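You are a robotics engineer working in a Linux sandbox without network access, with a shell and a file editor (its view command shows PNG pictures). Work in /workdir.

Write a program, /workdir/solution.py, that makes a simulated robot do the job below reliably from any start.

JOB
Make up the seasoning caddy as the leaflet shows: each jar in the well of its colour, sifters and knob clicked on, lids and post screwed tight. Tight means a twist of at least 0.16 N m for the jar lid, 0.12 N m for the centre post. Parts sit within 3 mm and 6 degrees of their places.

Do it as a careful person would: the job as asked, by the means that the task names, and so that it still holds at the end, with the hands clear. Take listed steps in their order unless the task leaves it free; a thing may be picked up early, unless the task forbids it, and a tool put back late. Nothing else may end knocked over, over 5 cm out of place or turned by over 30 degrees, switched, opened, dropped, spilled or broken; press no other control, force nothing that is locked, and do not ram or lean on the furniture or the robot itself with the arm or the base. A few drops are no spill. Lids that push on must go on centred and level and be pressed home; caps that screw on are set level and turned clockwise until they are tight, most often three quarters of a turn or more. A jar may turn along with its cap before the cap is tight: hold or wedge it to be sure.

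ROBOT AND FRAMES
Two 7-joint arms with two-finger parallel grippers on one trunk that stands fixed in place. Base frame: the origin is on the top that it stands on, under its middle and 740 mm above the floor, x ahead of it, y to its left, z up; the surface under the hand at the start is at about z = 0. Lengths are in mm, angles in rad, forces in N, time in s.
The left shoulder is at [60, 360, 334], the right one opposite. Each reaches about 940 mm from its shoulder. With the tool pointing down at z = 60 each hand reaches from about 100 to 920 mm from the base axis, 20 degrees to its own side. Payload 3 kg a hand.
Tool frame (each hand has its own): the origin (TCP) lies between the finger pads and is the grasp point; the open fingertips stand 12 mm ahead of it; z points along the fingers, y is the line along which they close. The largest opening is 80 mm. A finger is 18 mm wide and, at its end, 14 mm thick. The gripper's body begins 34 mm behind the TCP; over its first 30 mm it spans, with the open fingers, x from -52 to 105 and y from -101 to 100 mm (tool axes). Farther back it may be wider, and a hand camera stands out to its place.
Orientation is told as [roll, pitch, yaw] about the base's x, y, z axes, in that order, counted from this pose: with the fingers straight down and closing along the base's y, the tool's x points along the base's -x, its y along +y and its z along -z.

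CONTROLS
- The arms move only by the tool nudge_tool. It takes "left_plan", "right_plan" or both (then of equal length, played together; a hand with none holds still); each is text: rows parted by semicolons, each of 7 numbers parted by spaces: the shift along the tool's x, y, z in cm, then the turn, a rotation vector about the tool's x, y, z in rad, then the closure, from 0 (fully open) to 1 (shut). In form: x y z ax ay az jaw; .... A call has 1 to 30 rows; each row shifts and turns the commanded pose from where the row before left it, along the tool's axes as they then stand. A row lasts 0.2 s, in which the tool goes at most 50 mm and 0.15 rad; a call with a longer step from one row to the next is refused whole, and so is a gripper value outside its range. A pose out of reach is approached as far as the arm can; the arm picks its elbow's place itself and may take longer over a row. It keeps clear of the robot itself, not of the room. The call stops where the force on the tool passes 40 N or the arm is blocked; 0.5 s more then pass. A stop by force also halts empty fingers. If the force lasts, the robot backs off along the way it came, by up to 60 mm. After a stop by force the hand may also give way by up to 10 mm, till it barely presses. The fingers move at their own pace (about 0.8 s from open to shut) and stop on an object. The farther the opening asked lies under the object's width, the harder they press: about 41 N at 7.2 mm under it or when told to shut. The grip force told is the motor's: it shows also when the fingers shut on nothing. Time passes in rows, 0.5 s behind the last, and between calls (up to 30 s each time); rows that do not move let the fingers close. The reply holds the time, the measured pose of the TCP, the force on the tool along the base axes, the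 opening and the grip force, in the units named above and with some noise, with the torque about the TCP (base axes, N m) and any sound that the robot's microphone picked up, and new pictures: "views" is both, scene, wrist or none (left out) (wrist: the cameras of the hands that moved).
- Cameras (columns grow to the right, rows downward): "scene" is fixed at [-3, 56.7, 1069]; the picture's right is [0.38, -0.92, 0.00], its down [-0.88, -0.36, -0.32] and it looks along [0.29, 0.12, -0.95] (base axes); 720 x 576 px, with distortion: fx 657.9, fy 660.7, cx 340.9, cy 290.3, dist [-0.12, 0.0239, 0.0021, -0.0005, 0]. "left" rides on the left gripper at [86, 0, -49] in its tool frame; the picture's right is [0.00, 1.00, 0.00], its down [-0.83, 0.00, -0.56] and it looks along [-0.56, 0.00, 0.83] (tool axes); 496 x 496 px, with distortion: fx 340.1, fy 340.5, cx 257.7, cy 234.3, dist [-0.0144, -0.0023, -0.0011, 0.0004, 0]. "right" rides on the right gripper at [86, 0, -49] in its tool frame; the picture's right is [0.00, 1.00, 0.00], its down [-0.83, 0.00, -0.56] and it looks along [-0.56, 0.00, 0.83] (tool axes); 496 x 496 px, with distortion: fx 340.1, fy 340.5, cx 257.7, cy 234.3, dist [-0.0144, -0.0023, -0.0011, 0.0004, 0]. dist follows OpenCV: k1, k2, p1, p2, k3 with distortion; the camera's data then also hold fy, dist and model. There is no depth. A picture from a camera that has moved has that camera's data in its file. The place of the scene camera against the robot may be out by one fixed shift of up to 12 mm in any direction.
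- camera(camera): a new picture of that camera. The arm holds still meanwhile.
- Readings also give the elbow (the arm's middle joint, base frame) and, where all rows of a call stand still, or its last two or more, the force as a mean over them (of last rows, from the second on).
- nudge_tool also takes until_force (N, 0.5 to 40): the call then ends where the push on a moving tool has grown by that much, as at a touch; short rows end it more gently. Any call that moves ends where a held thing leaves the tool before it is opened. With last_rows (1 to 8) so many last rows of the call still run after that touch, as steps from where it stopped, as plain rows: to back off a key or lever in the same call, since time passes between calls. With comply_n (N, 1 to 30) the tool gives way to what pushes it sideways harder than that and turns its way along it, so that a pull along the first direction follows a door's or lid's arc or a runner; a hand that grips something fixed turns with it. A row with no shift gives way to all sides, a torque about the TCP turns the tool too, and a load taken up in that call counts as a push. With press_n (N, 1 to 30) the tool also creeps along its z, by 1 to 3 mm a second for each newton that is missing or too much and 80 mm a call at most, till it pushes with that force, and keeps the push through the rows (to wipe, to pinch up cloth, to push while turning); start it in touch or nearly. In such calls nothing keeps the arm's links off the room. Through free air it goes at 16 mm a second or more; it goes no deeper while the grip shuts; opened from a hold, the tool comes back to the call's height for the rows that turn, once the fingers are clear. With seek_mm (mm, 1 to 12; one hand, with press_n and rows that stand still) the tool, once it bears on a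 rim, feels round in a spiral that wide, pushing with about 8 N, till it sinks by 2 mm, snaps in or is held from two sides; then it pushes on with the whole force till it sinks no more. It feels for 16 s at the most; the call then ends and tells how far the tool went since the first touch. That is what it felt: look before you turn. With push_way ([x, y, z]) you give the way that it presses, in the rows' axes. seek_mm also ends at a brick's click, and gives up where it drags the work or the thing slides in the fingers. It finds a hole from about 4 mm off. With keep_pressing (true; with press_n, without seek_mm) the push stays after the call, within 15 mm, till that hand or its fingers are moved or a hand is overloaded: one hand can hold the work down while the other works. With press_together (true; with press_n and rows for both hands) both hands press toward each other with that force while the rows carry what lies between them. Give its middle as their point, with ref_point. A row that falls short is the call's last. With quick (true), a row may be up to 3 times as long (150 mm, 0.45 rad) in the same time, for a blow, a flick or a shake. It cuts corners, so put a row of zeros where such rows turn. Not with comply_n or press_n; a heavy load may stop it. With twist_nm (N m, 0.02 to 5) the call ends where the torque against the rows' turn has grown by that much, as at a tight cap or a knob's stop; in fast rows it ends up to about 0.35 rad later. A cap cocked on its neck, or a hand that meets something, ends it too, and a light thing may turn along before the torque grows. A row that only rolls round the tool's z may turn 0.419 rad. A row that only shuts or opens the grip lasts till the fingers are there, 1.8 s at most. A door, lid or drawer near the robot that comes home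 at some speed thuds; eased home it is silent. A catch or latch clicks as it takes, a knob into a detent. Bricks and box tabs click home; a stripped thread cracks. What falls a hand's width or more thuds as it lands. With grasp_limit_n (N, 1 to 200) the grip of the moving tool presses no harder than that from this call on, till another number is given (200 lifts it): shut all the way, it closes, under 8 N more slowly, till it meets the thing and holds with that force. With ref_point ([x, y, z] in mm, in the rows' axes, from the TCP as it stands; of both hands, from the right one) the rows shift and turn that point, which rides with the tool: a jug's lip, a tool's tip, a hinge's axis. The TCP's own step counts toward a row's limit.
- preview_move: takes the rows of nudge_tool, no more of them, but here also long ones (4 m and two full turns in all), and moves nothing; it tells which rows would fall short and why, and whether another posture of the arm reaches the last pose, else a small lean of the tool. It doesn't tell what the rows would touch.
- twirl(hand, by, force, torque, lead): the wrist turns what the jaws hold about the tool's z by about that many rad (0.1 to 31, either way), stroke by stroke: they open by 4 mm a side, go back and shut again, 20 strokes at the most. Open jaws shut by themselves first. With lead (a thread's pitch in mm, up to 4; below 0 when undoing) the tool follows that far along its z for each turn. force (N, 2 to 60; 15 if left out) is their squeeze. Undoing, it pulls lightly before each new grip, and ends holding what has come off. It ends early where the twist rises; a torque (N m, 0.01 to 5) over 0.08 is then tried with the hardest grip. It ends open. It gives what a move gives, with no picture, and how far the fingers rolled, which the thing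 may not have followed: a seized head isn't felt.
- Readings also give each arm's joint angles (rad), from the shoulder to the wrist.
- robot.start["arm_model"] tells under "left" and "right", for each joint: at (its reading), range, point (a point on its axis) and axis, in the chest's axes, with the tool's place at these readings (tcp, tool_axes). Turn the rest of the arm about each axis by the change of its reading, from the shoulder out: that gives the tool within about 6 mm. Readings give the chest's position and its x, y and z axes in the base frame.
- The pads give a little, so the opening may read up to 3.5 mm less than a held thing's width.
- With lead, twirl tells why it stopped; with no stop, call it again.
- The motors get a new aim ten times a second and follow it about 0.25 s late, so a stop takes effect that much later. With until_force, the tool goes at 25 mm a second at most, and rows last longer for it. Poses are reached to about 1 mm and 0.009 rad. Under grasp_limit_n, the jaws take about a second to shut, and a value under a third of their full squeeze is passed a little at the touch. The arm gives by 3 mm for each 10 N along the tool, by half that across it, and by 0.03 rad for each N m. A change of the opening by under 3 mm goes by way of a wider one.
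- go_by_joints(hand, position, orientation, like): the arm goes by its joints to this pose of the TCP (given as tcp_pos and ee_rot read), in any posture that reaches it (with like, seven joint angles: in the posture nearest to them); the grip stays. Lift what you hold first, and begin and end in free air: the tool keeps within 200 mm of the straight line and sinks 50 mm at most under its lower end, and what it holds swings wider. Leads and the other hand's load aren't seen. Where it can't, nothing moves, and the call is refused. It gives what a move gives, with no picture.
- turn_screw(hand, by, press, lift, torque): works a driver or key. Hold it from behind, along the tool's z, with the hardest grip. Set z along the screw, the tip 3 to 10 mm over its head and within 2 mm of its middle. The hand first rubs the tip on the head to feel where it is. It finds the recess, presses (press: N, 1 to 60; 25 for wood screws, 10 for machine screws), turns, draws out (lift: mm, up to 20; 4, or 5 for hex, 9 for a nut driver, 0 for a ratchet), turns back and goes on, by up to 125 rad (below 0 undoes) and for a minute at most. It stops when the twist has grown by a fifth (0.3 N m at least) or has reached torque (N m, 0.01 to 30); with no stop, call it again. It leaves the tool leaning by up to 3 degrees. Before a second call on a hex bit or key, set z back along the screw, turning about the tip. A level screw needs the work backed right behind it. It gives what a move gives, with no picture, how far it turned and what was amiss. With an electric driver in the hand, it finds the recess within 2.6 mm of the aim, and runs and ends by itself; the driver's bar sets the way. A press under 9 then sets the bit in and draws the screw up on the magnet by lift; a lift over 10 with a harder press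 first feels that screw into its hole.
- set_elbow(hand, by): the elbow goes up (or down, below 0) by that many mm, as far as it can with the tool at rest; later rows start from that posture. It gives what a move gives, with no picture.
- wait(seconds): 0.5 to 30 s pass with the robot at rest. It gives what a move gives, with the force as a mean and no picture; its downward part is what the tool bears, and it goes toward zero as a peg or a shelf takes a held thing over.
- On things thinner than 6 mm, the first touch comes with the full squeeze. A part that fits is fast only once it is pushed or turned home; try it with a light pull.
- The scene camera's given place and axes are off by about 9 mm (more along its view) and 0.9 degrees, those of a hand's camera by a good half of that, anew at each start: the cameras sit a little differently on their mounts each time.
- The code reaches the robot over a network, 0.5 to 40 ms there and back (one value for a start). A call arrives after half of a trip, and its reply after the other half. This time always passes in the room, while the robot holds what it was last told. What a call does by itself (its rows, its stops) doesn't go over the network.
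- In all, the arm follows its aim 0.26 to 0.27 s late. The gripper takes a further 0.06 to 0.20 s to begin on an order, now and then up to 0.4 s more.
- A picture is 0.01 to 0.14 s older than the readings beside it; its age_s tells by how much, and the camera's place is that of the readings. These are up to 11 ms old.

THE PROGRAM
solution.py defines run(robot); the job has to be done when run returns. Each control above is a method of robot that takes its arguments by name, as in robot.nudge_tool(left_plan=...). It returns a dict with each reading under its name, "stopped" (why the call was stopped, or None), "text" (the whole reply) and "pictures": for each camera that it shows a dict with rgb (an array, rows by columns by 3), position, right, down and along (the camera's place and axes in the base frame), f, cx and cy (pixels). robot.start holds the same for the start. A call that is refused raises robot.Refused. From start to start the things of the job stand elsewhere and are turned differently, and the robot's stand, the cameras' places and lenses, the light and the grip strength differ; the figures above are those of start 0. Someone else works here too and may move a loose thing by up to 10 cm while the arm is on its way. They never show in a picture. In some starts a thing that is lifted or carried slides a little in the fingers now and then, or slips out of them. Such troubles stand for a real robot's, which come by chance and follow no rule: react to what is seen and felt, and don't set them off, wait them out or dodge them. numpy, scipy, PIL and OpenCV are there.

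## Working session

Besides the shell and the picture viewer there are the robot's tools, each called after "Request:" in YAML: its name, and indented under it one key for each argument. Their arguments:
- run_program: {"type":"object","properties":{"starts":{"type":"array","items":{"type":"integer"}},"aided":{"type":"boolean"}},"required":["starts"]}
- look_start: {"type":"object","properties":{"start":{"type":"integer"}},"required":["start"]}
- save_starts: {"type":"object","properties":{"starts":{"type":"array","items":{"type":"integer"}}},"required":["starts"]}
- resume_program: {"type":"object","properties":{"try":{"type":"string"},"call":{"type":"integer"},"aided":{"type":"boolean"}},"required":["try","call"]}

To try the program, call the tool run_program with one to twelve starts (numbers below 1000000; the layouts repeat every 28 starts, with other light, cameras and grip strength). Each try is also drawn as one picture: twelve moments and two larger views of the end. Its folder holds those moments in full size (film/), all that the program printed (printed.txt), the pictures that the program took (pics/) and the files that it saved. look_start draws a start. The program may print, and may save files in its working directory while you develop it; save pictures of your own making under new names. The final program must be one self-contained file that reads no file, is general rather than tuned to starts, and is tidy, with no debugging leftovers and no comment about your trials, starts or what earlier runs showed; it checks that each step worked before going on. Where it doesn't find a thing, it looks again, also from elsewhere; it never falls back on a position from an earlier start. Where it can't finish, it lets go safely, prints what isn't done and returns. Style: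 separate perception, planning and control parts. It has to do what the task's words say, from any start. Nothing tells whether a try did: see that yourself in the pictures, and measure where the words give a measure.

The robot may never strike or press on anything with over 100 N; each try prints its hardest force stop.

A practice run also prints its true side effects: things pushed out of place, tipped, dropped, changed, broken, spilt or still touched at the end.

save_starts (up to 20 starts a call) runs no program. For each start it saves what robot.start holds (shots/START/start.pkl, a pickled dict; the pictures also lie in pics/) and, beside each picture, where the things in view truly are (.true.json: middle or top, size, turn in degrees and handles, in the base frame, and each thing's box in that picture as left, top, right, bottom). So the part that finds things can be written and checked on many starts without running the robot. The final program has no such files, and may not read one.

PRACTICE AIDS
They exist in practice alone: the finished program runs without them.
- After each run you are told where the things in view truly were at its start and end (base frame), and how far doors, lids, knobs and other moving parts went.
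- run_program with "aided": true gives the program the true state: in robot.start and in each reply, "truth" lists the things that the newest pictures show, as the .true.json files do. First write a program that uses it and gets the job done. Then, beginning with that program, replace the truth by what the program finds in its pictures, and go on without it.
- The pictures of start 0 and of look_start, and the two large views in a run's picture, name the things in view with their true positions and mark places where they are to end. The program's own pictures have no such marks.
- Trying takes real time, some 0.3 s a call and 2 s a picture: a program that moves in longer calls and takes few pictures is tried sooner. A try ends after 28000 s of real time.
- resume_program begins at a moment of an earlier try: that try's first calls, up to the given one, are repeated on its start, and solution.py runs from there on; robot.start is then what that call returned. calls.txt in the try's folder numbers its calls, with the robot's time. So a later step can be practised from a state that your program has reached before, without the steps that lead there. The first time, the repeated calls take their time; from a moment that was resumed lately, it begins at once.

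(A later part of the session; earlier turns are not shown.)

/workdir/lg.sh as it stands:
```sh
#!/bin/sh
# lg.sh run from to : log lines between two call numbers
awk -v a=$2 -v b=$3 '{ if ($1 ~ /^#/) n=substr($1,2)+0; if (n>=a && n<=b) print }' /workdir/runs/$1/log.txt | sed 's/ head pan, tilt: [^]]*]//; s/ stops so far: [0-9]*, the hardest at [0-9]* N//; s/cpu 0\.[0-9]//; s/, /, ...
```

Request:
run_program:
  starts: [0,4,6,11,13,22,24,26,3,8,27,18]
  aided: true

```text
start 0: the program ran to its end; ended at 1529 s after 784 calls; force stops 0; side effects: none; picture: runs/024_start0/film.png
truly, at the start (base frame, mm): caddy base middle [292.0, 302.0, 20.0], turned -90.0 degrees; turmeric jar middle [384.0, 731.0, 56.0], turned 99.0 degrees; oregano jar middle [477.0, 597.0, 22.0], turned 120.0 degrees; garlic jar middle [495.0, 680.0, 48.0], turned -54.0 degrees; pepper jar middle [252.0, 595.0, 56.0], turned -81.0 degrees; sifter middle [133.0, 93.0, 5.0], turned 141.0 degrees; jar lid middle [233.0, 57.0, 19.0], turned -90.0 degrees; sifter middle [262.0, 124.0, 13.0], turned 46.0 degrees; jar lid middle [233.0, -23.0, 19.0], turned -90.0 degrees; sifter middle [539.0, 69.0, 5.0], turned 92.0 degrees; jar lid middle [343.0, -48.0, 19.0], turned 116.0 degrees; sifter middle [393.0, 137.0, 13.0], turned 27.0 degrees; jar lid middle [121.0, -141.0, 11.0], turned 50.0 degrees; sifter middle [346.0, 69.0, 13.0], turned -94.0 degrees; jar lid middle [324.0, -155.0, 16.0], turned -54.0 degrees; centre post middle [309.0, 463.0, 77.0], turned 159.0 degrees
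truly, at the end (base frame, mm): caddy base middle [364.0, 303.0, 20.0], turned -39.0 degrees; paprika jar middle [319.0, 247.0, 58.0], turned 48.0 degrees; turmeric jar middle [403.0, 243.0, 58.0], turned 120.0 degrees; oregano jar middle [433.0, 322.0, 58.0], turned -78.0 degrees; garlic jar middle [367.0, 375.0, 58.0], turned -96.0 degrees; pepper jar middle [297.0, 329.0, 58.0], turned -24.0 degrees; jar lid middle [319.0, 247.0, 100.0], turned -43.0 degrees; jar lid middle [297.0, 329.0, 100.0], turned -179.0 degrees; jar lid middle [403.0, 243.0, 100.0], turned -120.0 degrees; jar lid middle [433.0, 322.0, 100.0], turned -30.0 degrees; jar lid middle [367.0, 375.0, 100.0], turned -148.0 degrees; centre post middle [364.0, 303.0, 97.0], turned 114.0 degrees; carrying knob middle [364.0, 303.0, 168.0], turned -164.0 degrees
lacking {}
Setback: the red jar is not where it was
Setback: the red jar is not where it was
Setback: the red jar is not where it was
Setback: the red jar is not where it was
Setback: the red jar is not where it was
Setback: the red jar lies otherwise than it seemed from afar
Setback: the red jar is not where it was
Setback: the red jar is not where it was
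Setback: the red jar lies otherwise than it seemed from afar
Setback: the red jar is not where it was
Setback: the red jar lies otherwise than it seemed from afar
Setback: the red jar is not where it was
Setback: the sifter is not where it was
Setback: the knob is not where it was
Setback: the knob slipped out of the fingers
The caddy is made up.
t 1529.4 calls 784 cpu 275

start 4: the program ran to its end; ended at 1439 s after 695 calls; force stops 11, the hardest at 79 N; side effects: none; picture: runs/024_start4/film.png
truly, at the start (base frame, mm): caddy base middle [260.0, 460.0, 20.0], turned -90.0 degrees; paprika jar middle [269.0, 886.0, 56.0], turned 70.0 degrees; turmeric jar middle [238.0, 632.0, 56.0], turned 114.0 degrees; oregano jar middle [475.0, 798.0, 48.0], turned 112.0 degrees; garlic jar middle [265.0, 734.0, 56.0], turned -125.0 degrees; pepper jar middle [111.0, 642.0, 48.0], turned 177.0 degrees; sifter middle [81.0, 496.0, 5.0], turned -140.0 degrees; jar lid middle [-27.0, 223.0, 11.0], turned -16.0 degrees; sifter middle [270.0, 3.0, 11.0], turned 154.0 degrees; jar lid middle [329.0, 229.0, 19.0], turned 179.0 degrees; sifter middle [101.0, 208.0, 5.0], turned -177.0 degrees; jar lid middle [18.0, 100.0, 11.0], turned -158.0 degrees; sifter middle [458.0, 139.0, 5.0], turned -163.0 degrees; jar lid middle [146.0, -54.0, 11.0], turned -2.0 degrees; sifter middle [304.0, 96.0, 13.0], turned -99.0 degrees; jar lid middle [513.0, 215.0, 11.0], turned 0.0 degrees
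truly, at the end (base frame, mm): caddy base middle [312.0, 472.0, 20.0], turned 35.0 degrees; paprika jar middle [353.0, 413.0, 58.0], turned -58.0 degrees; oregano jar middle [313.0, 544.0, 58.0], turned 176.0 degrees; garlic jar middle [243.0, 495.0, 58.0], turned -22.0 degrees; pepper jar middle [269.0, 414.0, 58.0], turned -40.0 degrees; jar lid middle [353.0, 413.0, 100.0], turned -86.0 degrees; jar lid middle [313.0, 544.0, 100.0], turned 136.0 degrees; jar lid middle [380.0, 493.0, 100.0], turned -142.0 degrees; jar lid middle [243.0, 495.0, 100.0], turned 158.0 degrees; jar lid middle [269.0, 414.0, 100.0], turned -168.0 degrees; centre post middle [312.0, 472.0, 97.0], turned 138.0 degrees; carrying knob middle [312.0, 472.0, 168.0], turned 101.0 degrees
lacking {}
Setback: the left arm did not arrive: stopped (left hand): the force on the tool passed its limit at 79 N (the readings are from after the stop); the commanded pose is now the measured one
Setback: the left arm did not arrive: stopped (left hand): the force on the tool passed its limit at 40 N (the readings are from after the stop); the commanded pose is now the measured one
Setback: the left arm did not arrive: stopped (left hand): the force on the tool passed its limit at 40 N (the readings are from after the stop); the commanded pose is now the measured one
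Setback: the left arm did not arrive: stopped (left hand): the force on the tool passed its limit at 40 N (the readings are from after the stop); the commanded pose is now the measured one
Setback: the left arm did not arrive: stopped (left hand): the force on the tool passed its limit at 40 N (the readings are from after the stop); the commanded pose is now the measured one
Setback: the left arm did not arrive: stopped (left hand): the force on the tool passed its limit at 40 N (the readings are from after the stop); the commanded pose is now the measured one
Setback: the left arm did not arrive: stopped (left hand): the force on the tool passed its limit at 40 N (the readings are from after the stop); the commanded pose is now the measured one
Setback: the left arm did not arrive: stopped (left hand): the force on the tool passed its limit at 79 N (the readings are from after the stop); the commanded pose is now the measured one
Setback: the left arm did not arrive: stopped (left hand): the force on the tool passed its limit at 40 N (the readings are from after the stop); the commanded pose is now the measured one
Setback: the left arm did not arrive: stopped (left hand): the force on the tool passed its limit at 50 N (the readings are from after the stop); the commanded pose is now the measured one
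Setback: the left arm did not arrive: stopped (left hand): the force on the tool passed its limit at 40 N (the readings are from after the stop); the commanded pose is now the measured one
Setback: the left arm did not arrive: stopped (left hand): the arm was blocked (hand on something outside); the commanded pose is now the measured one
Setback: the sifter is not where it was
Setback: the sifter is not where it was
Setback: the post lies otherwise than it seemed from afar
The caddy is made up.
t 1438.8 calls 695 cpu 278

start 6: the program ran to its end; ended at 266 s after 133 calls; force stops 0; side effects: none; picture: runs/024_start6/film.png
truly, at the start (base frame, mm): caddy base middle [310.0, -90.0, 20.0], turned -90.0 degrees; turmeric jar middle [501.0, 163.0, 48.0], turned 26.0 degrees; garlic jar middle [100.0, 1.0, 48.0], turned 54.0 degrees; pepper jar middle [150.0, 74.0, 22.0], turned -103.0 degrees; sifter middle [281.0, -253.0, 13.0], turned 129.0 degrees; jar lid middle [215.0, -383.0, 19.0], turned 43.0 degrees; sifter middle [320.0, 71.0, 13.0], turned -135.0 degrees; jar lid middle [33.0, -487.0, 11.0], turned -91.0 degrees; sifter middle [317.0, -355.0, 13.0], turned -20.0 degrees; jar lid middle [146.0, -255.0, 11.0], turned 106.0 degrees; sifter middle [301.0, -439.0, 13.0], turned -172.0 degrees; jar lid middle [393.0, -598.0, 11.0], turned 126.0 degrees; sifter middle [423.0, -460.0, 11.0], turned 91.0 degrees; jar lid middle [393.0, -335.0, 19.0], turned -40.0 degrees; centre post middle [258.0, 61.0, 77.0], turned 20.0 degrees; carrying knob middle [218.0, 197.0, 23.0], turned -44.0 degrees
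truly, at the end (base frame, mm): caddy base middle [310.0, -90.0, 20.0], turned -90.0 degrees; paprika jar middle [237.0, -90.0, 58.0], turned -89.0 degrees; turmeric jar middle [288.0, -158.0, 58.0], turned -108.0 degrees; oregano jar middle [348.0, 320.0, 56.0], turned -120.0 degrees; garlic jar middle [100.0, 1.0, 48.0], turned 54.0 degrees; pepper jar middle [150.0, 74.0, 22.0], turned -103.0 degrees; sifter middle [281.0, -253.0, 13.0], turned 129.0 degrees; jar lid middle [215.0, -383.0, 19.0], turned 43.0 degrees; sifter middle [325.0, 166.0, 13.0], turned -133.0 degrees; sifter middle [317.0, -355.0, 13.0], turned -20.0 degrees; jar lid middle [146.0, -255.0, 11.0], turned 106.0 degrees; sifter middle [301.0, -439.0, 13.0], turned -172.0 degrees; jar lid middle [393.0, -598.0, 11.0], turned 126.0 degrees; sifter middle [423.0, -460.0, 11.0], turned 91.0 degrees; jar lid middle [393.0, -335.0, 19.0], turned -40.0 degrees; centre post middle [258.0, 61.0, 77.0], turned 20.0 degrees
lacking {}
Not fitted: 1 x green jar, 1 x purple jar, 1 x blue jar, 1 x post, 1 x knob, 5 x lid, 5 x sifter
Traceback (most recent call last):
  File "solution.py", line 1392, in _measure
    gaps = np.minimum(self.room.gap(balls), self.room.arm_gap(joints) + 12)
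                      ~~~~~~~~~~~~~^^^^^^^
  File "solution.py", line 1311, in gap
    gaps = np.minimum(self._gaps(self.things, balls), self._gaps(STAND_TREE, balls, 2))
                      ~~~~~~~~~~^^^^^^^^^^^^^^^^^^^^
  File "solution.py", line 1303, in _gaps
    apart, _ = tree.query(balls[..., :3], distance_upper_bound=self.FAR + berth + balls[..., 3].max())
                                                                                  ~~~~~~~~~~~~~~~~~^^
ValueError: zero-size array to reduction operation maximum which has no identity
t 265.5 calls 133 cpu 109

start 11: the program ran to its end; ended at 657 s after 295 calls; force stops 0; side effects: none; picture: runs/024_start11/film.png
truly, at the start (base frame, mm): caddy base middle [320.0, -91.0, 20.0], turned -87.0 degrees; paprika jar middle [110.0, 6.0, 48.0], turned -55.0 degrees; turmeric jar middle [201.0, 422.0, 22.0], turned 18.0 degrees; oregano jar middle [356.0, 213.0, 56.0], turned -96.0 degrees; garlic jar middle [333.0, 420.0, 48.0], turned -178.0 degrees; pepper jar middle [400.0, 77.0, 56.0], turned 55.0 degrees; sifter middle [397.0, -360.0, 13.0], turned -110.0 degrees; jar lid middle [310.0, -325.0, 19.0], turned 109.0 degrees; sifter middle [147.0, -121.0, 5.0], turned -67.0 degrees; sifter middle [548.0, -334.0, 5.0], turned -52.0 degrees; jar lid middle [404.0, -440.0, 19.0], turned 156.0 degrees; jar lid middle [121.0, -235.0, 11.0], turned -49.0 degrees; sifter middle [423.0, -255.0, 11.0], turned -98.0 degrees; jar lid middle [369.0, -558.0, 15.0], turned 139.0 degrees; centre post middle [60.0, 235.0, 69.0], turned 72.0 degrees; carrying knob middle [360.0, 318.0, 23.0], turned 164.0 degrees
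truly, at the end (base frame, mm): caddy base middle [320.0, -91.0, 20.0], turned -87.0 degrees; paprika jar middle [248.0, -95.0, 58.0], turned -177.0 degrees; turmeric jar middle [209.0, 471.0, 22.0], turned 55.0 degrees; oregano jar middle [380.0, -130.0, 58.0], turned -123.0 degrees; garlic jar middle [352.0, 438.0, 48.0], turned -177.0 degrees; pepper jar middle [376.0, -46.0, 58.0], turned 39.0 degrees; sifter middle [397.0, -360.0, 13.0], turned -110.0 degrees; jar lid middle [310.0, -325.0, 19.0], turned 109.0 degrees; sifter middle [147.0, -121.0, 5.0], turned -67.0 degrees; sifter middle [548.0, -334.0, 5.0], turned -52.0 degrees; jar lid middle [404.0, -440.0, 19.0], turned 156.0 degrees; sifter middle [169.0, -587.0, 5.0], turned -54.0 degrees; jar lid middle [121.0, -235.0, 11.0], turned -49.0 degrees; sifter middle [423.0, -255.0, 11.0], turned -98.0 degrees; jar lid middle [369.0, -558.0, 15.0], turned 139.0 degrees; centre post middle [60.0, 235.0, 69.0], turned 72.0 degrees
lacking {'blue jar': 1}
Setback: a blue jar is nowhere to be seen
Setback: a blue jar is nowhere to be seen
Setback: the red jar is not where it was
Setback: the red jar is not where it was
Setback: no jar can be brought to its place
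Setback: no jar can be brought to its place
Setback: no jar can be brought to its place
Setback: no jar can be brought to its place
Setback: no jar can be brought to its place
Setback: no jar can be brought to its place
Setback: no jar can be brought to its place
Setback: no jar can be brought to its place
Setback: no jar can be brought to its place
Setback: no jar can be brought to its place
Setback: no jar can be brought to its place
Setback: no jar can be brought to its place
Stopped: the jar step was given up
Not fitted: 1 x yellow jar, 1 x blue jar, 1 x post, 1 x knob, 5 x lid, 5 x sifter
t 656.5 calls 295 cpu 400

start 13: the program ran to its end; ended at 1338 s after 640 calls; force stops 1, the hardest at 76 N; side effects: none; picture: runs/024_start13/film.png
truly, at the start (base frame, mm): caddy base middle [310.0, -40.0, 20.0], turned -90.0 degrees; paprika jar middle [76.0, 96.0, 48.0], turned 171.0 degrees; turmeric jar middle [295.0, 408.0, 56.0], turned -67.0 degrees; oregano jar middle [173.0, 269.0, 52.0], turned -25.0 degrees; garlic jar middle [386.0, 230.0, 56.0], turned -169.0 degrees; pepper jar middle [481.0, 340.0, 22.0], turned -19.0 degrees; sifter middle [95.0, -122.0, 5.0], turned 80.0 degrees; jar lid middle [107.0, -50.0, 11.0], turned -77.0 degrees; sifter middle [387.0, -226.0, 13.0], turned 136.0 degrees; jar lid middle [518.0, -341.0, 11.0], turned 56.0 degrees; sifter middle [367.0, -460.0, 13.0], turned -59.0 degrees; jar lid middle [278.0, -320.0, 19.0], turned 29.0 degrees; sifter middle [351.0, -390.0, 13.0], turned 137.0 degrees; jar lid middle [186.0, -409.0, 15.0], turned -2.0 degrees; sifter middle [201.0, -536.0, 5.0], turned 82.0 degrees; jar lid middle [377.0, -534.0, 11.0], turned -142.0 degrees
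truly, at the end (base frame, mm): caddy base middle [311.0, -40.0, 20.0], turned -90.0 degrees; paprika jar middle [239.0, -39.0, 58.0], turned 86.0 degrees; turmeric jar middle [288.0, -108.0, 58.0], turned -112.0 degrees; oregano jar middle [369.0, -82.0, 58.0], turned -130.0 degrees; garlic jar middle [369.0, 2.0, 58.0], turned 122.0 degrees; pepper jar middle [289.0, 29.0, 58.0], turned 14.0 degrees; jar lid middle [239.0, -39.0, 100.0], turned -47.0 degrees; jar lid middle [369.0, -82.0, 100.0], turned 40.0 degrees; jar lid middle [288.0, -108.0, 100.0], turned 31.0 degrees; jar lid middle [289.0, 29.0, 100.0], turned 86.0 degrees; jar lid middle [369.0, 2.0, 100.0], turned -152.0 degrees; centre post middle [311.0, -40.0, 97.0], turned -122.0 degrees; carrying knob middle [311.0, -40.0, 168.0], turned -134.0 degrees
lacking {}
Setback: the green jar is not where it was
Setback: the right arm did not arrive: stopped (right hand): the force on the tool passed its limit at 76 N (the readings are from after the stop); the commanded pose is now the measured one
Setback: the knob lies otherwise than it seemed from afar
The caddy is made up.
t 1338.4 calls 640 cpu 274

start 22: the program ran to its end; ended at 1216 s after 593 calls; force stops 0; side effects: none; picture: runs/024_start22/film.png
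truly, at the start (base frame, mm): caddy base middle [284.0, 412.0, 20.0], turned 91.0 degrees; oregano jar middle [340.0, 667.0, 56.0], turned 157.0 degrees; pepper jar middle [371.0, 767.0, 56.0], turned 115.0 degrees; sifter middle [212.0, 248.0, 13.0], turned -119.0 degrees; jar lid middle [94.0, 55.0, 11.0], turned 16.0 degrees; sifter middle [478.0, 10.0, 5.0], turned 76.0 degrees; jar lid middle [94.0, 166.0, 11.0], turned 40.0 degrees; sifter middle [405.0, 235.0, 13.0], turned 41.0 degrees; jar lid middle [376.0, 96.0, 19.0], turned -59.0 degrees; sifter middle [253.0, 87.0, 13.0], turned -15.0 degrees; jar lid middle [293.0, -92.0, 11.0], turned 101.0 degrees; sifter middle [232.0, 7.0, 13.0], turned -118.0 degrees; jar lid middle [242.0, 159.0, 19.0], turned 0.0 degrees; carrying knob middle [338.0, 606.0, 23.0], turned -93.0 degrees; teal cutting board middle [310.0, 115.0, 4.0], turned -90.0 degrees; seasoning caddy leaflet middle [578.0, 434.0, 133.0], turned -97.0 degrees
truly, at the end (base frame, mm): caddy base middle [354.0, 430.0, 20.0], turned -90.0 degrees; paprika jar middle [282.0, 430.0, 58.0], turned 87.0 degrees; turmeric jar middle [332.0, 361.0, 58.0], turned 70.0 degrees; oregano jar middle [412.0, 387.0, 58.0], turned 51.0 degrees; garlic jar middle [412.0, 472.0, 58.0], turned -57.0 degrees; pepper jar middle [332.0, 498.0, 58.0], turned -75.0 degrees; jar lid middle [332.0, 498.0, 100.0], turned 154.0 degrees; jar lid middle [412.0, 387.0, 100.0], turned -29.0 degrees; jar lid middle [282.0, 430.0, 100.0], turned 101.0 degrees; jar lid middle [332.0, 361.0, 100.0], turned -176.0 degrees; jar lid middle [412.0, 472.0, 100.0], turned 140.0 degrees; centre post middle [354.0, 430.0, 97.0], turned 80.0 degrees; carrying knob middle [354.0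, 430.0, 168.0], turned -129.0 degrees
lacking {}
Setback: the knob is not where it was
The caddy is made up.
t 1216.4 calls 593 cpu 217

start 24: the program ran to its end; ended at 1184 s after 562 calls; force stops 18, the hardest at 66 N; side effects: none; picture: runs/024_start24/film.png
truly, at the start (base frame, mm): caddy base middle [310.0, 210.0, 20.0], turned -90.0 degrees; paprika jar middle [126.0, 497.0, 22.0], turned 154.0 degrees; turmeric jar middle [177.0, 555.0, 52.0], turned -48.0 degrees; oregano jar middle [393.0, 653.0, 56.0], turned -159.0 degrees; garlic jar middle [413.0, 434.0, 56.0], turned 4.0 degrees; pepper jar middle [333.0, 437.0, 56.0], turned 10.0 degrees; sifter middle [241.0, -119.0, 13.0], turned 20.0 degrees; jar lid middle [385.0, -189.0, 19.0], turned 92.0 degrees; sifter middle [154.0, 65.0, 5.0], turned -106.0 degrees; jar lid middle [194.0, -287.0, 11.0], turned 16.0 degrees; sifter middle [114.0, 142.0, 5.0], turned 8.0 degrees; jar lid middle [353.0, -115.0, 19.0], turned -25.0 degrees; sifter middle [427.0, -51.0, 10.0], turned -2.0 degrees; jar lid middle [132.0, -26.0, 11.0], turned -63.0 degrees; sifter middle [281.0, 10.0, 13.0], turned -46.0 degrees; jar lid middle [277.0, -298.0, 11.0], turned -81.0 degrees
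truly, at the end (base frame, mm): caddy base middle [310.0, 210.0, 20.0], turned -90.0 degrees; paprika jar middle [238.0, 211.0, 58.0], turned -93.0 degrees; turmeric jar middle [288.0, 142.0, 58.0], turned 159.0 degrees; oregano jar middle [368.0, 168.0, 58.0], turned 144.0 degrees; garlic jar middle [369.0, 253.0, 58.0], turned -54.0 degrees; pepper jar middle [287.0, 279.0, 58.0], turned 18.0 degrees; sifter middle [368.0, 168.0, 103.0], turned 27.0 degrees; jar lid middle [238.0, 211.0, 100.0], turned 54.0 degrees; sifter middle [369.0, 253.0, 103.0], turned 55.0 degrees; jar lid middle [194.0, -287.0, 11.0], turned 16.0 degrees; jar lid middle [288.0, 142.0, 100.0], turned -102.0 degrees; sifter middle [287.0, 279.0, 103.0], turned -134.0 degrees; jar lid middle [132.0, -26.0, 11.0], turned -63.0 degrees; jar lid middle [277.0, -298.0, 11.0], turned -81.0 degrees; centre post middle [492.0, 558.0, 69.0], turned -86.0 degrees; carrying knob middle [361.0, 502.0, 23.0], turned -30.0 degrees
the force on the tool passed its limit at 46 N (the readings are from after the stop); the commanded pose is now the measured one
Setback: the left arm did not arrive: stopped (left hand): the force on the tool passed its limit at 40 N (the readings are from after the stop); the commanded pose is now the measured one
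Setback: the left arm did not arrive: stopped (left hand): the force on the tool passed its limit at 40 N (the readings are from after the stop); the commanded pose is now the measured one
Setback: the left arm did not arrive: stopped (left hand): the force on the tool passed its limit at 40 N (the readings are from after the stop); the commanded pose is now the measured one
Setback: the left arm did not arrive: stopped (left hand): the force on the tool passed its limit at 40 N (the readings are from after the stop); the commanded pose is now the measured one
Setback: the left arm did not arrive: stopped (left hand): the force on the tool passed its limit at 40 N (the readings are from after the stop); the commanded pose is now the measured one
Setback: the left arm did not arrive: stopped (left hand): the force on the tool passed its limit at 40 N (the readings are from after the stop); the commanded pose is now the measured one
Setback: the left arm did not arrive: stopped (left hand): the force on the tool passed its limit at 40 N (the readings are from after the stop); the commanded pose is now the measured one
Setback: the left arm did not arrive: stopped (left hand): the force on the tool passed its limit at 40 N (the readings are from after the stop); the commanded pose is now the measured one
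Setback: the left arm did not arrive: stopped (left hand): the force on the tool passed its limit at 40 N (the readings are from after the stop); the commanded pose is now the measured one
Setback: the left arm did not arrive: stopped (left hand): the force on the tool passed its limit at 40 N (the readings are from after the stop); the commanded pose is now the measured one
Setback: the left arm did not arrive: stopped (left hand): the force on the tool passed its limit at 40 N (the readings are from after the stop); the commanded pose is now the measured one
Setback: the left arm did not arrive: stopped (left hand): the force on the tool passed its limit at 43 N (the readings are from after the stop); the commanded pose is now the measured one
Stopped: the lid step was given up
Not fitted: 1 x post, 1 x knob, 3 x lid
t 1183.8 calls 562 cpu 300

start 26: the program ran to its end; ended at 330 s after 154 calls; force stops 0; side effects: none; picture: runs/024_start26/film.png
truly, at the start (base frame, mm): caddy base middle [310.0, 110.0, 20.0], turned -90.0 degrees; paprika jar middle [466.0, 587.0, 22.0], turned 120.0 degrees; turmeric jar middle [258.0, 515.0, 56.0], turned -118.0 degrees; garlic jar middle [368.0, 338.0, 56.0], turned 174.0 degrees; pepper jar middle [391.0, 629.0, 48.0], turned -119.0 degrees; sifter middle [93.0, 84.0, 5.0], turned -140.0 degrees; jar lid middle [236.0, -215.0, 19.0], turned 166.0 degrees; sifter middle [352.0, -246.0, 13.0], turned -58.0 degrees; jar lid middle [293.0, -396.0, 11.0], turned 60.0 degrees; sifter middle [401.0, -179.0, 13.0], turned -96.0 degrees; jar lid middle [116.0, -203.0, 11.0], turned 23.0 degrees; sifter middle [321.0, -145.0, 13.0], turned 79.0 degrees; jar lid middle [207.0, -136.0, 19.0], turned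 60.0 degrees; sifter middle [108.0, -10.0, 5.0], turned 34.0 degrees; jar lid middle [385.0, -351.0, 17.0], turned -68.0 degrees; centre post middle [306.0, 305.0, 77.0], turned 122.0 degrees
truly, at the end (base frame, mm): caddy base middle [310.0, 110.0, 20.0], turned -90.0 degrees; paprika jar middle [466.0, 587.0, 22.0], turned 120.0 degrees; turmeric jar middle [289.0, 42.0, 58.0], turned 162.0 degrees; oregano jar middle [355.0, 464.0, 56.0], turned 150.0 degrees; garlic jar middle [369.0, 152.0, 58.0], turned -143.0 degrees; pepper jar middle [288.0, 179.0, 58.0], turned 18.0 degrees; sifter middle [93.0, 84.0, 5.0], turned -140.0 degrees; jar lid middle [236.0, -215.0, 19.0], turned 166.0 degrees; sifter middle [352.0, -246.0, 13.0], turned -58.0 degrees; jar lid middle [293.0, -396.0, 11.0], turned 60.0 degrees; sifter middle [401.0, -179.0, 13.0], turned -96.0 degrees; jar lid middle [116.0, -203.0, 11.0], turned 23.0 degrees; sifter middle [321.0, -145.0, 13.0], turned 79.0 degrees; jar lid middle [207.0, -136.0, 19.0], turned 60.0 degrees; sifter middle [108.0, -10.0, 5.0], turned 34.0 degrees; jar lid middle [385.0, -351.0, 17.0], turned -68.0 degrees
lacking {}
Not fitted: 1 x red jar, 1 x green jar, 1 x post, 1 x knob, 5 x lid, 5 x sifter
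Traceback (most recent call last):
  File "solution.py", line 1392, in _measure
    gaps = np.minimum(self.room.gap(balls), self.room.arm_gap(joints) + 12)
                      ~~~~~~~~~~~~~^^^^^^^
  File "solution.py", line 1311, in gap
    gaps = np.minimum(self._gaps(self.things, balls), self._gaps(STAND_TREE, balls, 2))
                      ~~~~~~~~~~^^^^^^^^^^^^^^^^^^^^
  File "solution.py", line 1303, in _gaps
    apart, _ = tree.query(balls[..., :3], distance_upper_bound=self.FAR + berth + balls[..., 3].max())
                                                                                  ~~~~~~~~~~~~~~~~~^^
ValueError: zero-size array to reduction operation maximum which has no identity
t 330.3 calls 154 cpu 135

start 3: the program ran to its end; ended at 1360 s after 654 calls; force stops 0; side effects: none; picture: runs/024_start3/film.png
truly, at the start (base frame, mm): caddy base middle [310.0, 410.0, 20.0], turned -90.0 degrees; paprika jar middle [128.0, 682.0, 48.0], turned 179.0 degrees; turmeric jar middle [416.0, 828.0, 56.0], turned -161.0 degrees; oregano jar middle [475.0, 763.0, 22.0], turned 97.0 degrees; garlic jar middle [145.0, 589.0, 48.0], turned 56.0 degrees; pepper jar middle [318.0, 703.0, 56.0], turned -55.0 degrees; sifter middle [226.0, 186.0, 13.0], turned 35.0 degrees; jar lid middle [286.0, -98.0, 11.0], turned 58.0 degrees; sifter middle [105.0, 237.0, 5.0], turned 60.0 degrees; jar lid middle [432.0, 131.0, 15.0], turned -174.0 degrees; sifter middle [142.0, 40.0, 5.0], turned 148.0 degrees; jar lid middle [351.0, -7.0, 19.0], turned -111.0 degrees; sifter middle [421.0, 35.0, 12.0], turned 26.0 degrees; jar lid middle [121.0, 124.0, 11.0], turned -25.0 degrees; sifter middle [246.0, 75.0, 13.0], turned -66.0 degrees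; jar lid middle [211.0, -38.0, 16.0], turned 175.0 degrees
truly, at the end (base frame, mm): caddy base middle [372.0, 410.0, 20.0], turned -20.0 degrees; paprika jar middle [348.0, 342.0, 58.0], turned -23.0 degrees; turmeric jar middle [429.0, 365.0, 58.0], turned 139.0 degrees; oregano jar middle [432.0, 450.0, 58.0], turned -59.0 degrees; garlic jar middle [353.0, 479.0, 58.0], turned 13.0 degrees; pepper jar middle [300.0, 412.0, 58.0], turned -5.0 degrees; jar lid middle [300.0, 412.0, 100.0], turned 149.0 degrees; jar lid middle [348.0, 342.0, 100.0], turned 42.0 degrees; jar lid middle [353.0, 479.0, 100.0], turned -154.0 degrees; jar lid middle [432.0, 450.0, 100.0], turned -125.0 degrees; jar lid middle [429.0, 365.0, 100.0], turned 169.0 degrees; centre post middle [372.0, 410.0, 97.0], turned -140.0 degrees; carrying knob middle [372.0, 410.0, 168.0], turned -110.0 degrees
lacking {}
Setback: the sifter lies otherwise than it seemed from afar
The caddy is made up.
t 1359.6 calls 654 cpu 258

start 8: the program ran to its end; ended at 1337 s after 649 calls; force stops 0; side effects: none; picture: runs/024_start8/film.png
truly, at the start (base frame, mm): caddy base middle [304.0, 106.0, 20.0], turned -90.0 degrees; paprika jar middle [309.0, 267.0, 56.0], turned 166.0 degrees; turmeric jar middle [213.0, 625.0, 22.0], turned -91.0 degrees; garlic jar middle [250.0, 346.0, 56.0], turned 105.0 degrees; pepper jar middle [168.0, 249.0, 48.0], turned 32.0 degrees; sifter middle [219.0, -382.0, 5.0], turned 154.0 degrees; jar lid middle [380.0, -166.0, 19.0], turned -107.0 degrees; sifter middle [412.0, -261.0, 13.0], turned 50.0 degrees; jar lid middle [399.0, -331.0, 19.0], turned -100.0 degrees; sifter middle [409.0, -44.0, 13.0], turned -81.0 degrees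; jar lid middle [322.0, -292.0, 19.0], turned -64.0 degrees; sifter middle [466.0, -158.0, 5.0], turned 160.0 degrees; jar lid middle [222.0, -225.0, 19.0], turned -133.0 degrees; sifter middle [139.0, -145.0, 5.0], turned 12.0 degrees; centre post middle [415.0, 517.0, 77.0], turned -108.0 degrees; carrying knob middle [429.0, 311.0, 19.0], turned 90.0 degrees
truly, at the end (base frame, mm): caddy base middle [304.0, 106.0, 20.0], turned -90.0 degrees; paprika jar middle [232.0, 106.0, 58.0], turned 177.0 degrees; turmeric jar middle [281.0, 38.0, 58.0], turned -21.0 degrees; oregano jar middle [362.0, 64.0, 58.0], turned -39.0 degrees; garlic jar middle [362.0, 148.0, 58.0], turned -57.0 degrees; pepper jar middle [282.0, 175.0, 58.0], turned 105.0 degrees; jar lid middle [362.0, 64.0, 100.0], turned 179.0 degrees; jar lid middle [232.0, 106.0, 100.0], turned -130.0 degrees; jar lid middle [362.0, 148.0, 100.0], turned 24.0 degrees; jar lid middle [281.0, 38.0, 100.0], turned 112.0 degrees; jar lid middle [282.0, 175.0, 100.0], turned 161.0 degrees; centre post middle [304.0, 106.0, 97.0], turned -119.0 degrees; carrying knob middle [304.0, 106.0, 168.0], turned 7.0 degrees
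lacking {}
Setback: the left arm did not arrive: stopped (left hand): the held thing left the tool; the commanded pose is now the measured one
Setback: the purple jar is not where it was
Setback: the left arm did not arrive: stopped (left hand): the held thing left the tool; the commanded pose is now the measured one
Setback: the post lies otherwise than it seemed from afar
Setback: the knob is not where it was
Setback: the knob lies otherwise than it seemed from afar
Setback: the knob lies otherwise than it seemed from afar
Setback: the knob is not where it was
The caddy is made up.
t 1337.3 calls 649 cpu 260

start 27: the program ran to its end; ended at 1315 s after 614 calls; force stops 0; side effects: none; picture: runs/024_start27/film.png
truly, at the start (base frame, mm): caddy base middle [338.0, 204.0, 20.0], turned -89.0 degrees; paprika jar middle [259.0, 528.0, 56.0], turned 137.0 degrees; turmeric jar middle [255.0, 390.0, 56.0], turned 179.0 degrees; oregano jar middle [463.0, 488.0, 22.0], turned -9.0 degrees; garlic jar middle [143.0, 630.0, 22.0], turned -67.0 degrees; pepper jar middle [259.0, 748.0, 48.0], turned -124.0 degrees; sifter middle [372.0, -192.0, 13.0], turned 160.0 degrees; jar lid middle [120.0, 161.0, 11.0], turned 160.0 degrees; sifter middle [140.0, 20.0, 5.0], turned -18.0 degrees; jar lid middle [323.0, -285.0, 11.0], turned -63.0 degrees; sifter middle [205.0, -138.0, 13.0], turned -24.0 degrees; jar lid middle [546.0, -48.0, 11.0], turned -77.0 degrees; sifter middle [220.0, -42.0, 13.0], turned -118.0 degrees; jar lid middle [276.0, -206.0, 19.0], turned -155.0 degrees; sifter middle [334.0, 12.0, 13.0], turned 39.0 degrees; jar lid middle [201.0, -297.0, 11.0], turned -91.0 degrees
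truly, at the end (base frame, mm): caddy base middle [337.0, 205.0, 20.0], turned -90.0 degrees; oregano jar middle [395.0, 163.0, 58.0], turned -39.0 degrees; garlic jar middle [395.0, 247.0, 58.0], turned -147.0 degrees; jar lid middle [395.0, 247.0, 100.0], turned 85.0 degrees; jar lid middle [395.0, 163.0, 100.0], turned 96.0 degrees; centre post middle [293.0, 825.0, 14.0], turned -102.0 degrees; carrying knob middle [361.0, 596.0, 23.0], turned -124.0 degrees
lacking {}
Setback: the blue jar has shifted in the fingers
Setback: the purple jar is not where it was
Setback: the purple jar is not where it was
Setback: the purple jar is not where it was
Setback: the purple jar is not where it was
Setback: the purple jar is not where it was
Setback: the purple jar is not where it was
Setback: the left arm did not arrive: stopped (left hand): the held thing left the tool; the commanded pose is now the measured one
Setback: no post can be brought to its place
Setback: no post can be brought to its place
Setback: no post can be brought to its place
Setback: no post can be brought to its place
Setback: no post can be brought to its place
Setback: no post can be brought to its place
Setback: no post can be brought to its place
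Setback: no post can be brought to its place
Setback: no post can be brought to its place
Setback: no post can be brought to its place
Setback: no post can be brought to its place
Setback: no post can be brought to its place
Setback: no post can be brought to its place
Setback: no post can be brought to its place
Setback: no post can be brought to its place
Stopped: the post step was given up
Not fitted: 1 x post, 1 x knob
t 1315.4 calls 614 cpu 300

start 18: the program ran to its end; ended at 1436 s after 740 calls; force stops 0; side effects: none; picture: runs/024_start18/film.png
truly, at the start (base frame, mm): caddy base middle [335.0, 418.0, 20.0], turned -89.0 degrees; paprika jar middle [490.0, 834.0, 22.0], turned -3.0 degrees; turmeric jar middle [267.0, 962.0, 48.0], turned -145.0 degrees; oregano jar middle [210.0, 888.0, 52.0], turned -45.0 degrees; garlic jar middle [109.0, 646.0, 48.0], turned 62.0 degrees; pepper jar middle [382.0, 588.0, 56.0], turned -99.0 degrees; sifter middle [270.0, 222.0, 13.0], turned 138.0 degrees; jar lid middle [140.0, 219.0, 11.0], turned -105.0 degrees; jar lid middle [208.0, -102.0, 11.0], turned 159.0 degrees; sifter middle [492.0, 138.0, 5.0], turned 75.0 degrees; jar lid middle [194.0, 31.0, 17.0], turned 85.0 degrees; sifter middle [426.0, 215.0, 10.0], turned 9.0 degrees; jar lid middle [404.0, -38.0, 17.0], turned 130.0 degrees; sifter middle [318.0, 115.0, 13.0], turned -61.0 degrees; jar lid middle [349.0, 41.0, 19.0], turned -21.0 degrees; centre post middle [300.0, 637.0, 77.0], turned -1.0 degrees
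truly, at the end (base frame, mm): caddy base middle [373.0, 408.0, 20.0], turned -19.0 degrees; paprika jar middle [350.0, 340.0, 58.0], turned -112.0 degrees; turmeric jar middle [431.0, 365.0, 58.0], turned 140.0 degrees; oregano jar middle [432.0, 450.0, 58.0], turned -58.0 degrees; garlic jar middle [352.0, 477.0, 58.0], turned 104.0 degrees; pepper jar middle [301.0, 409.0, 58.0], turned -4.0 degrees; jar lid middle [350.0, 340.0, 100.0], turned -46.0 degrees; jar lid middle [352.0, 477.0, 100.0], turned 176.0 degrees; jar lid middle [301.0, 409.0, 100.0], turned -161.0 degrees; jar lid middle [431.0, 365.0, 100.0], turned -49.0 degrees; jar lid middle [432.0, 450.0, 100.0], turned -31.0 degrees; centre post middle [373.0, 408.0, 97.0], turned -120.0 degrees; carrying knob middle [373.0, 408.0, 168.0], turned -122.0 degrees
lacking {}
Setback: the left arm did not arrive: stopped (left hand): the held thing left the tool; the commanded pose is now the measured one
Setback: the yellow jar is not where it was
Setback: the fingers met something on their way to the sifter
Setback: the sifter is not where it was
Setback: the sifter is not where it was
Setback: the right hand cannot turn the lid on from there
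Setback: the knob is not where it was
The caddy is made up.
t 1435.9 calls 740 cpu 293
```

```bash
cd /workdir; ls -la runs/024_start*/log.txt; du -sh runs; df -h /workdir | tail -1; grep -n "passed its limit\|blocked" runs/024_start4/log.txt | cut -c1-330 | head -20
```

```text
-rw-r--r-- 1 agent agent 109867 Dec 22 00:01 runs/024_start0/log.txt
-rw-r--r-- 1 agent agent  31903 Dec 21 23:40 runs/024_start11/log.txt
-rw-r--r-- 1 agent agent  92931 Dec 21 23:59 runs/024_start13/log.txt
-rw-r--r-- 1 agent agent 105624 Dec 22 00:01 runs/024_start18/log.txt
-rw-r--r-- 1 agent agent  84097 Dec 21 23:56 runs/024_start22/log.txt
-rw-r--r-- 1 agent agent  83837 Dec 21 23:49 runs/024_start24/log.txt
-rw-r--r-- 1 agent agent  21178 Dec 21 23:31 runs/024_start26/log.txt
-rw-r--r-- 1 agent agent  89349 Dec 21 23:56 runs/024_start27/log.txt
-rw-r--r-- 1 agent agent  92797 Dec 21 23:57 runs/024_start3/log.txt
-rw-r--r-- 1 agent agent 127935 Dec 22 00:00 runs/024_start4/log.txt
-rw-r--r-- 1 agent agent  17861 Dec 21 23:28 runs/024_start6/log.txt
-rw-r--r-- 1 agent agent  94060 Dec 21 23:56 runs/024_start8/log.txt
1.4G	runs
/dev/vda        252G  3.7G   78G   5% /
93:  #82 178.9 go_by l  p=[625.7, 408.9, 690.9] e=[-0.32, 0.67, -3.02] F=[2.0, 1.8, 0.2] T=[-0.06, 0.06, -0.03] op=59.0 cpu 0.0 stopped (left hand): force passed its limit at 79 N (the readings are from after the stop)
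94:RECOVER the left arm did not arrive: stopped (left hand): the force on the tool passed its limit at 79 N (the readings are from after the stop); the commanded pose is now the measured one
97:  #83 181.3 go_by l  p=[627.0, 405.6, 689.4] e=[-0.31, 0.66, -3.01] F=[0.4, -1.4, 0.4] T=[0.1, 0.01, 0.05] op=59.0 cpu 1.5 stopped (left hand): force passed its limit at 40 N (the readings are from after the stop)
98:RECOVER the left arm did not arrive: stopped (left hand): the force on the tool passed its limit at 40 N (the readings are from after the stop); the commanded pose is now the measured one
101:  #84 183.7 go_by l  p=[627.1, 414.1, 685.4] e=[-0.29, 0.68, -2.98] F=[-0.3, -0.6, -1.0] T=[0.06, -0.09, 0.01] op=59.0 cpu 1.5 stopped (left hand): force passed its limit at 40 N (the readings are from after the stop)
102:RECOVER the left arm did not arrive: stopped (left hand): the force on the tool passed its limit at 40 N (the readings are from after the stop); the commanded pose is now the measured one
105:  #85 186.1 go_by l  p=[627.5, 408.7, 687.4] e=[-0.28, 0.68, -2.97] F=[-2.9, 0.6, 0.0] T=[0.02, -0.22, 0.0] op=59.0 cpu 1.4 stopped (left hand): force passed its limit at 40 N (the readings are from after the stop)
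106:RECOVER the left arm did not arrive: stopped (left hand): the force on the tool passed its limit at 40 N (the readings are from after the stop); the commanded pose is now the measured one
109:  #86 188.5 go_by l  p=[628.4, 409.6, 687.2] e=[-0.27, 0.69, -2.97] F=[-0.1, 0.1, -0.3] T=[-0.05, -0.02, -0.02] op=59.0 cpu 1.5 stopped (left hand): force passed its limit at 40 N (the readings are from after the stop)
110:RECOVER the left arm did not arrive: stopped (left hand): the force on the tool passed its limit at 40 N (the readings are from after the stop); the commanded pose is now the measured one
113:  #87 191.1 go_by l  p=[628.9, 410.5, 686.0] e=[-0.26, 0.7, -2.95] F=[0.3, -0.4, 0.5] T=[0.04, 0.03, -0.01] op=59.0 cpu 1.7 stopped (left hand): force passed its limit at 40 N (the readings are from after the stop)
114:RECOVER the left arm did not arrive: stopped (left hand): the force on the tool passed its limit at 40 N (the readings are from after the stop); the commanded pose is now the measured one
117:  #88 193.6 go_by l  p=[629.3, 417.1, 682.5] e=[-0.25, 0.71, -2.92] F=[0.6, 0.3, 0.2] T=[-0.01, -0.04, 0.0] op=59.0 cpu 1.5 stopped (left hand): force passed its limit at 40 N (the readings are from after the stop)
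118:RECOVER the left arm did not arrive: stopped (left hand): the force on the tool passed its limit at 40 N (the readings are from after the stop); the commanded pose is now the measured one
121:  #89 196.3 go_by l  p=[632.1, 433.0, 671.2] e=[-0.17, 0.7, -2.84] F=[-0.2, 1.0, 0.5] T=[-0.04, -0.01, -0.03] op=59.0 cpu 1.7 stopped (left hand): force passed its limit at 79 N (the readings are from after the stop)
122:RECOVER the left arm did not arrive: stopped (left hand): the force on the tool passed its limit at 79 N (the readings are from after the stop); the commanded pose is now the measured one
125:  #90 198.8 go_by l  p=[632.3, 434.0, 670.1] e=[-0.16, 0.69, -2.83] F=[1.2, -0.1, 0.0] T=[0.0, -0.03, -0.04] op=59.0 cpu 1.6 stopped (left hand): force passed its limit at 40 N (the readings are from after the stop)
126:RECOVER the left arm did not arrive: stopped (left hand): the force on the tool passed its limit at 40 N (the readings are from after the stop); the commanded pose is now the measured one
129:  #91 201.2 go_by l  p=[633.4, 438.8, 666.2] e=[-0.14, 0.7, -2.8] F=[1.1, 0.5, -0.4] T=[-0.02, 0.0, -0.02] op=59.0 cpu 1.5 stopped (left hand): force passed its limit at 50 N (the readings are from after the stop)
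130:RECOVER the left arm did not arrive: stopped (left hand): the force on the tool passed its limit at 50 N (the readings are from after the stop); the commanded pose is now the measured one
```

```bash
cd /workdir; for s in 4 13 24; do echo == $s; grep -n "passed its limit\|blocked" runs/024_start$s/log.txt | grep -v RECOVER | cut -c1-200 | head -8; done; ./lg.sh 024_start4 76 84; ls runs/024_start4/film
```

```text
== 4
93:  #82 178.9 go_by l  p=[625.7, 408.9, 690.9] e=[-0.32, 0.67, -3.02] F=[2.0, 1.8, 0.2] T=[-0.06, 0.06, -0.03] op=59.0 cpu 0.0 stopped (left hand): force passed its limit at 79 N (the readings are fr
97:  #83 181.3 go_by l  p=[627.0, 405.6, 689.4] e=[-0.31, 0.66, -3.01] F=[0.4, -1.4, 0.4] T=[0.1, 0.01, 0.05] op=59.0 cpu 1.5 stopped (left hand): force passed its limit at 40 N (the readings are from
101:  #84 183.7 go_by l  p=[627.1, 414.1, 685.4] e=[-0.29, 0.68, -2.98] F=[-0.3, -0.6, -1.0] T=[0.06, -0.09, 0.01] op=59.0 cpu 1.5 stopped (left hand): force passed its limit at 40 N (the readings are
105:  #85 186.1 go_by l  p=[627.5, 408.7, 687.4] e=[-0.28, 0.68, -2.97] F=[-2.9, 0.6, 0.0] T=[0.02, -0.22, 0.0] op=59.0 cpu 1.4 stopped (left hand): force passed its limit at 40 N (the readings are fr
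109:  #86 188.5 go_by l  p=[628.4, 409.6, 687.2] e=[-0.27, 0.69, -2.97] F=[-0.1, 0.1, -0.3] T=[-0.05, -0.02, -0.02] op=59.0 cpu 1.5 stopped (left hand): force passed its limit at 40 N (the readings ar
113:  #87 191.1 go_by l  p=[628.9, 410.5, 686.0] e=[-0.26, 0.7, -2.95] F=[0.3, -0.4, 0.5] T=[0.04, 0.03, -0.01] op=59.0 cpu 1.7 stopped (left hand): force passed its limit at 40 N (the readings are fr
117:  #88 193.6 go_by l  p=[629.3, 417.1, 682.5] e=[-0.25, 0.71, -2.92] F=[0.6, 0.3, 0.2] T=[-0.01, -0.04, 0.0] op=59.0 cpu 1.5 stopped (left hand): force passed its limit at 40 N (the readings are fr
121:  #89 196.3 go_by l  p=[632.1, 433.0, 671.2] e=[-0.17, 0.7, -2.84] F=[-0.2, 1.0, 0.5] T=[-0.04, -0.01, -0.03] op=59.0 cpu 1.7 stopped (left hand): force passed its limit at 79 N (the readings are 
== 13
630:  #462 933.9 go_by r  p=[615.9, -229.9, 769.2] e=[0.47, -0.33, -0.78] F=[-2.0, 0.2, 0.6] T=[0.01, -0.02, -0.01] op=61.0 cpu 0.0 stopped (right hand): force passed its limit at 76 N (the readings a
== 24
433:  #336 710.3 go_by l  p=[540.3, 111.0, 747.2] e=[0.07, -0.71, -1.44] F=[0.4, -1.1, -0.8] T=[-0.01, 0.07, -0.09] op=43.6 cpu 0.0 stopped (left hand): force passed its limit at 66 N (the readings ar
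435:  #337 710.9 wait r {'seconds': 1.0} p=[120.0, -694.5, 469.6] e=[0.0, 0.0, -1.4] F=[-1.0, -0.6, -0.9] T=[0.06, 0.0, 0.0] op=80.0 cpu 0.0 stopped (left hand): force passed its limit at 40 N (the re
728:  #545 1134.4 go_by l  p=[652.6, 253.6, 735.4] e=[0.78, 0.43, -1.64] F=[-0.9, 4.3, -1.1] T=[-0.45, -0.19, -0.23] op=61.0 cpu 0.0 stopped (left hand): force passed its limit at 65 N (the readings a
732:  #546 1137.3 go_by l  p=[656.2, 244.8, 732.8] e=[0.78, 0.38, -1.74] F=[-1.9, 1.1, -1.4] T=[-0.04, -0.15, -0.13] op=61.0 cpu 1.9 stopped (left hand): force passed its limit at 43 N (the readings a
736:  #547 1140.2 go_by l  p=[661.9, 241.2, 731.3] e=[0.78, 0.37, -1.8] F=[1.4, 0.5, 0.3] T=[-0.02, 0.0, 0.0] op=61.0 cpu 1.9 stopped (left hand): force passed its limit at 41 N (the readings are from
740:  #548 1143.4 go_by l  p=[665.6, 239.0, 725.4] e=[0.78, 0.38, -1.85] F=[0.1, 1.0, -0.7] T=[-0.02, 0.01, -0.05] op=61.0 cpu 2.1 stopped (left hand): force passed its limit at 46 N (the readings are
744:  #549 1146.3 go_by l  p=[664.4, 236.2, 719.1] e=[0.78, 0.38, -1.88] F=[-0.8, 0.2, -1.5] T=[0.01, -0.06, 0.06] op=61.0 cpu 2.0 stopped (left hand): force passed its limit at 40 N (the readings are
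748:  #550 1149.3 go_by l  p=[665.9, 234.0, 715.0] e=[0.76, 0.38, -1.91] F=[0.2, 0.5, -0.3] T=[0.01, -0.03, -0.02] op=61.0 cpu 2.0 stopped (left hand): force passed its limit at 40 N (the readings are
  #76 149.3 go_by l  p=[409.5,31.8,541.8] e=[-0.98,0.38,2.17] F=[0.8,0.2,0.4] T=[0.01,-0.01,-0.02] op=79.9 cpu 1.5
  #77 151.7 go_by l  p=[509.7,217.6,99.2] e=[0,0,2.09] F=[0.8,0.5,0.7] T=[0.04,0,0.03] op=79.9 
  #78 camera left 
ADVANCE jar at call 78
MOVE green jar left from [475.4 798.   47.6] to seat [318.3 417.4  10.3] cost 4.2
  #79 171.6 nudge1 l  p=[510.1,217.8,99.1] e=[0,0,2.09] F=[-0.4,0,0.1] T=[-0.02,0.03,-0.01] op=59.0 cpu 18.7
  #80 175.8 go_by l  p=[607.0,125.8,298.8] e=[-0.25,0.29,2.35] F=[0.9,0.1,-0.6] T=[0,-0.01,0] op=59.0 cpu 2.8
  #81 177.5 go_by l  p=[601.4,136.9,618.8] e=[-1.03,0.24,2.19] F=[0.4,-0.1,0.7] T=[-0.03,0.03,0] op=59.0 
  #82 178.9 go_by l  p=[625.7,408.9,690.9] e=[-0.32,0.67,-3.02] F=[2.0,1.8,0.2] T=[-0.06,0.06,-0.03] op=59.0  stopped (left hand): force passed its limit at 79 N (the readings are from after the stop)
RECOVER the left arm did not arrive: stopped (left hand): the force on the tool passed its limit at 79 N (the readings are from after the stop); the commanded pose is now the measured one
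ADVANCE jar at call 82
MOVE green jar left from [475.4 798.   47.6] to seat [318.3 417.4  10.3] cost 4.2
  #83 181.3 go_by l  p=[627.0,405.6,689.4] e=[-0.31,0.66,-3.01] F=[0.4,-1.4,0.4] T=[0.1,0.01,0.05] op=59.0 cpu 1.5 stopped (left hand): force passed its limit at 40 N (the readings are from after the 
RECOVER the left arm did not arrive: stopped (left hand): the force on the tool passed its limit at 40 N (the readings are from after the stop); the commanded pose is now the measured one
ADVANCE jar at call 83
MOVE green jar left from [475.4 798.   47.6] to seat [318.3 417.4  10.3] cost 4.2
  #84 183.7 go_by l  p=[627.1,414.1,685.4] e=[-0.29,0.68,-2.98] F=[-0.3,-0.6,-1.0] T=[0.06,-0.09,0.01] op=59.0 cpu 1.5 stopped (left hand): force passed its limit at 40 N (the readings are from after 
RECOVER the left arm did not arrive: stopped (left hand): the force on the tool passed its limit at 40 N (the readings are from after the stop); the commanded pose is now the measured one
ADVANCE jar at call 84
MOVE green jar left from [475.4 798.   47.6] to seat [318.3 417.4  10.3] cost 4.2
00_0s.png
01_38s.png
02_104s.png
03_146s.png
04_227s.png
05_321s.png
06_495s.png
07_703s.png
08_917s.png
09_1072s.png
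10_1253s.png
11_1439s.png
```

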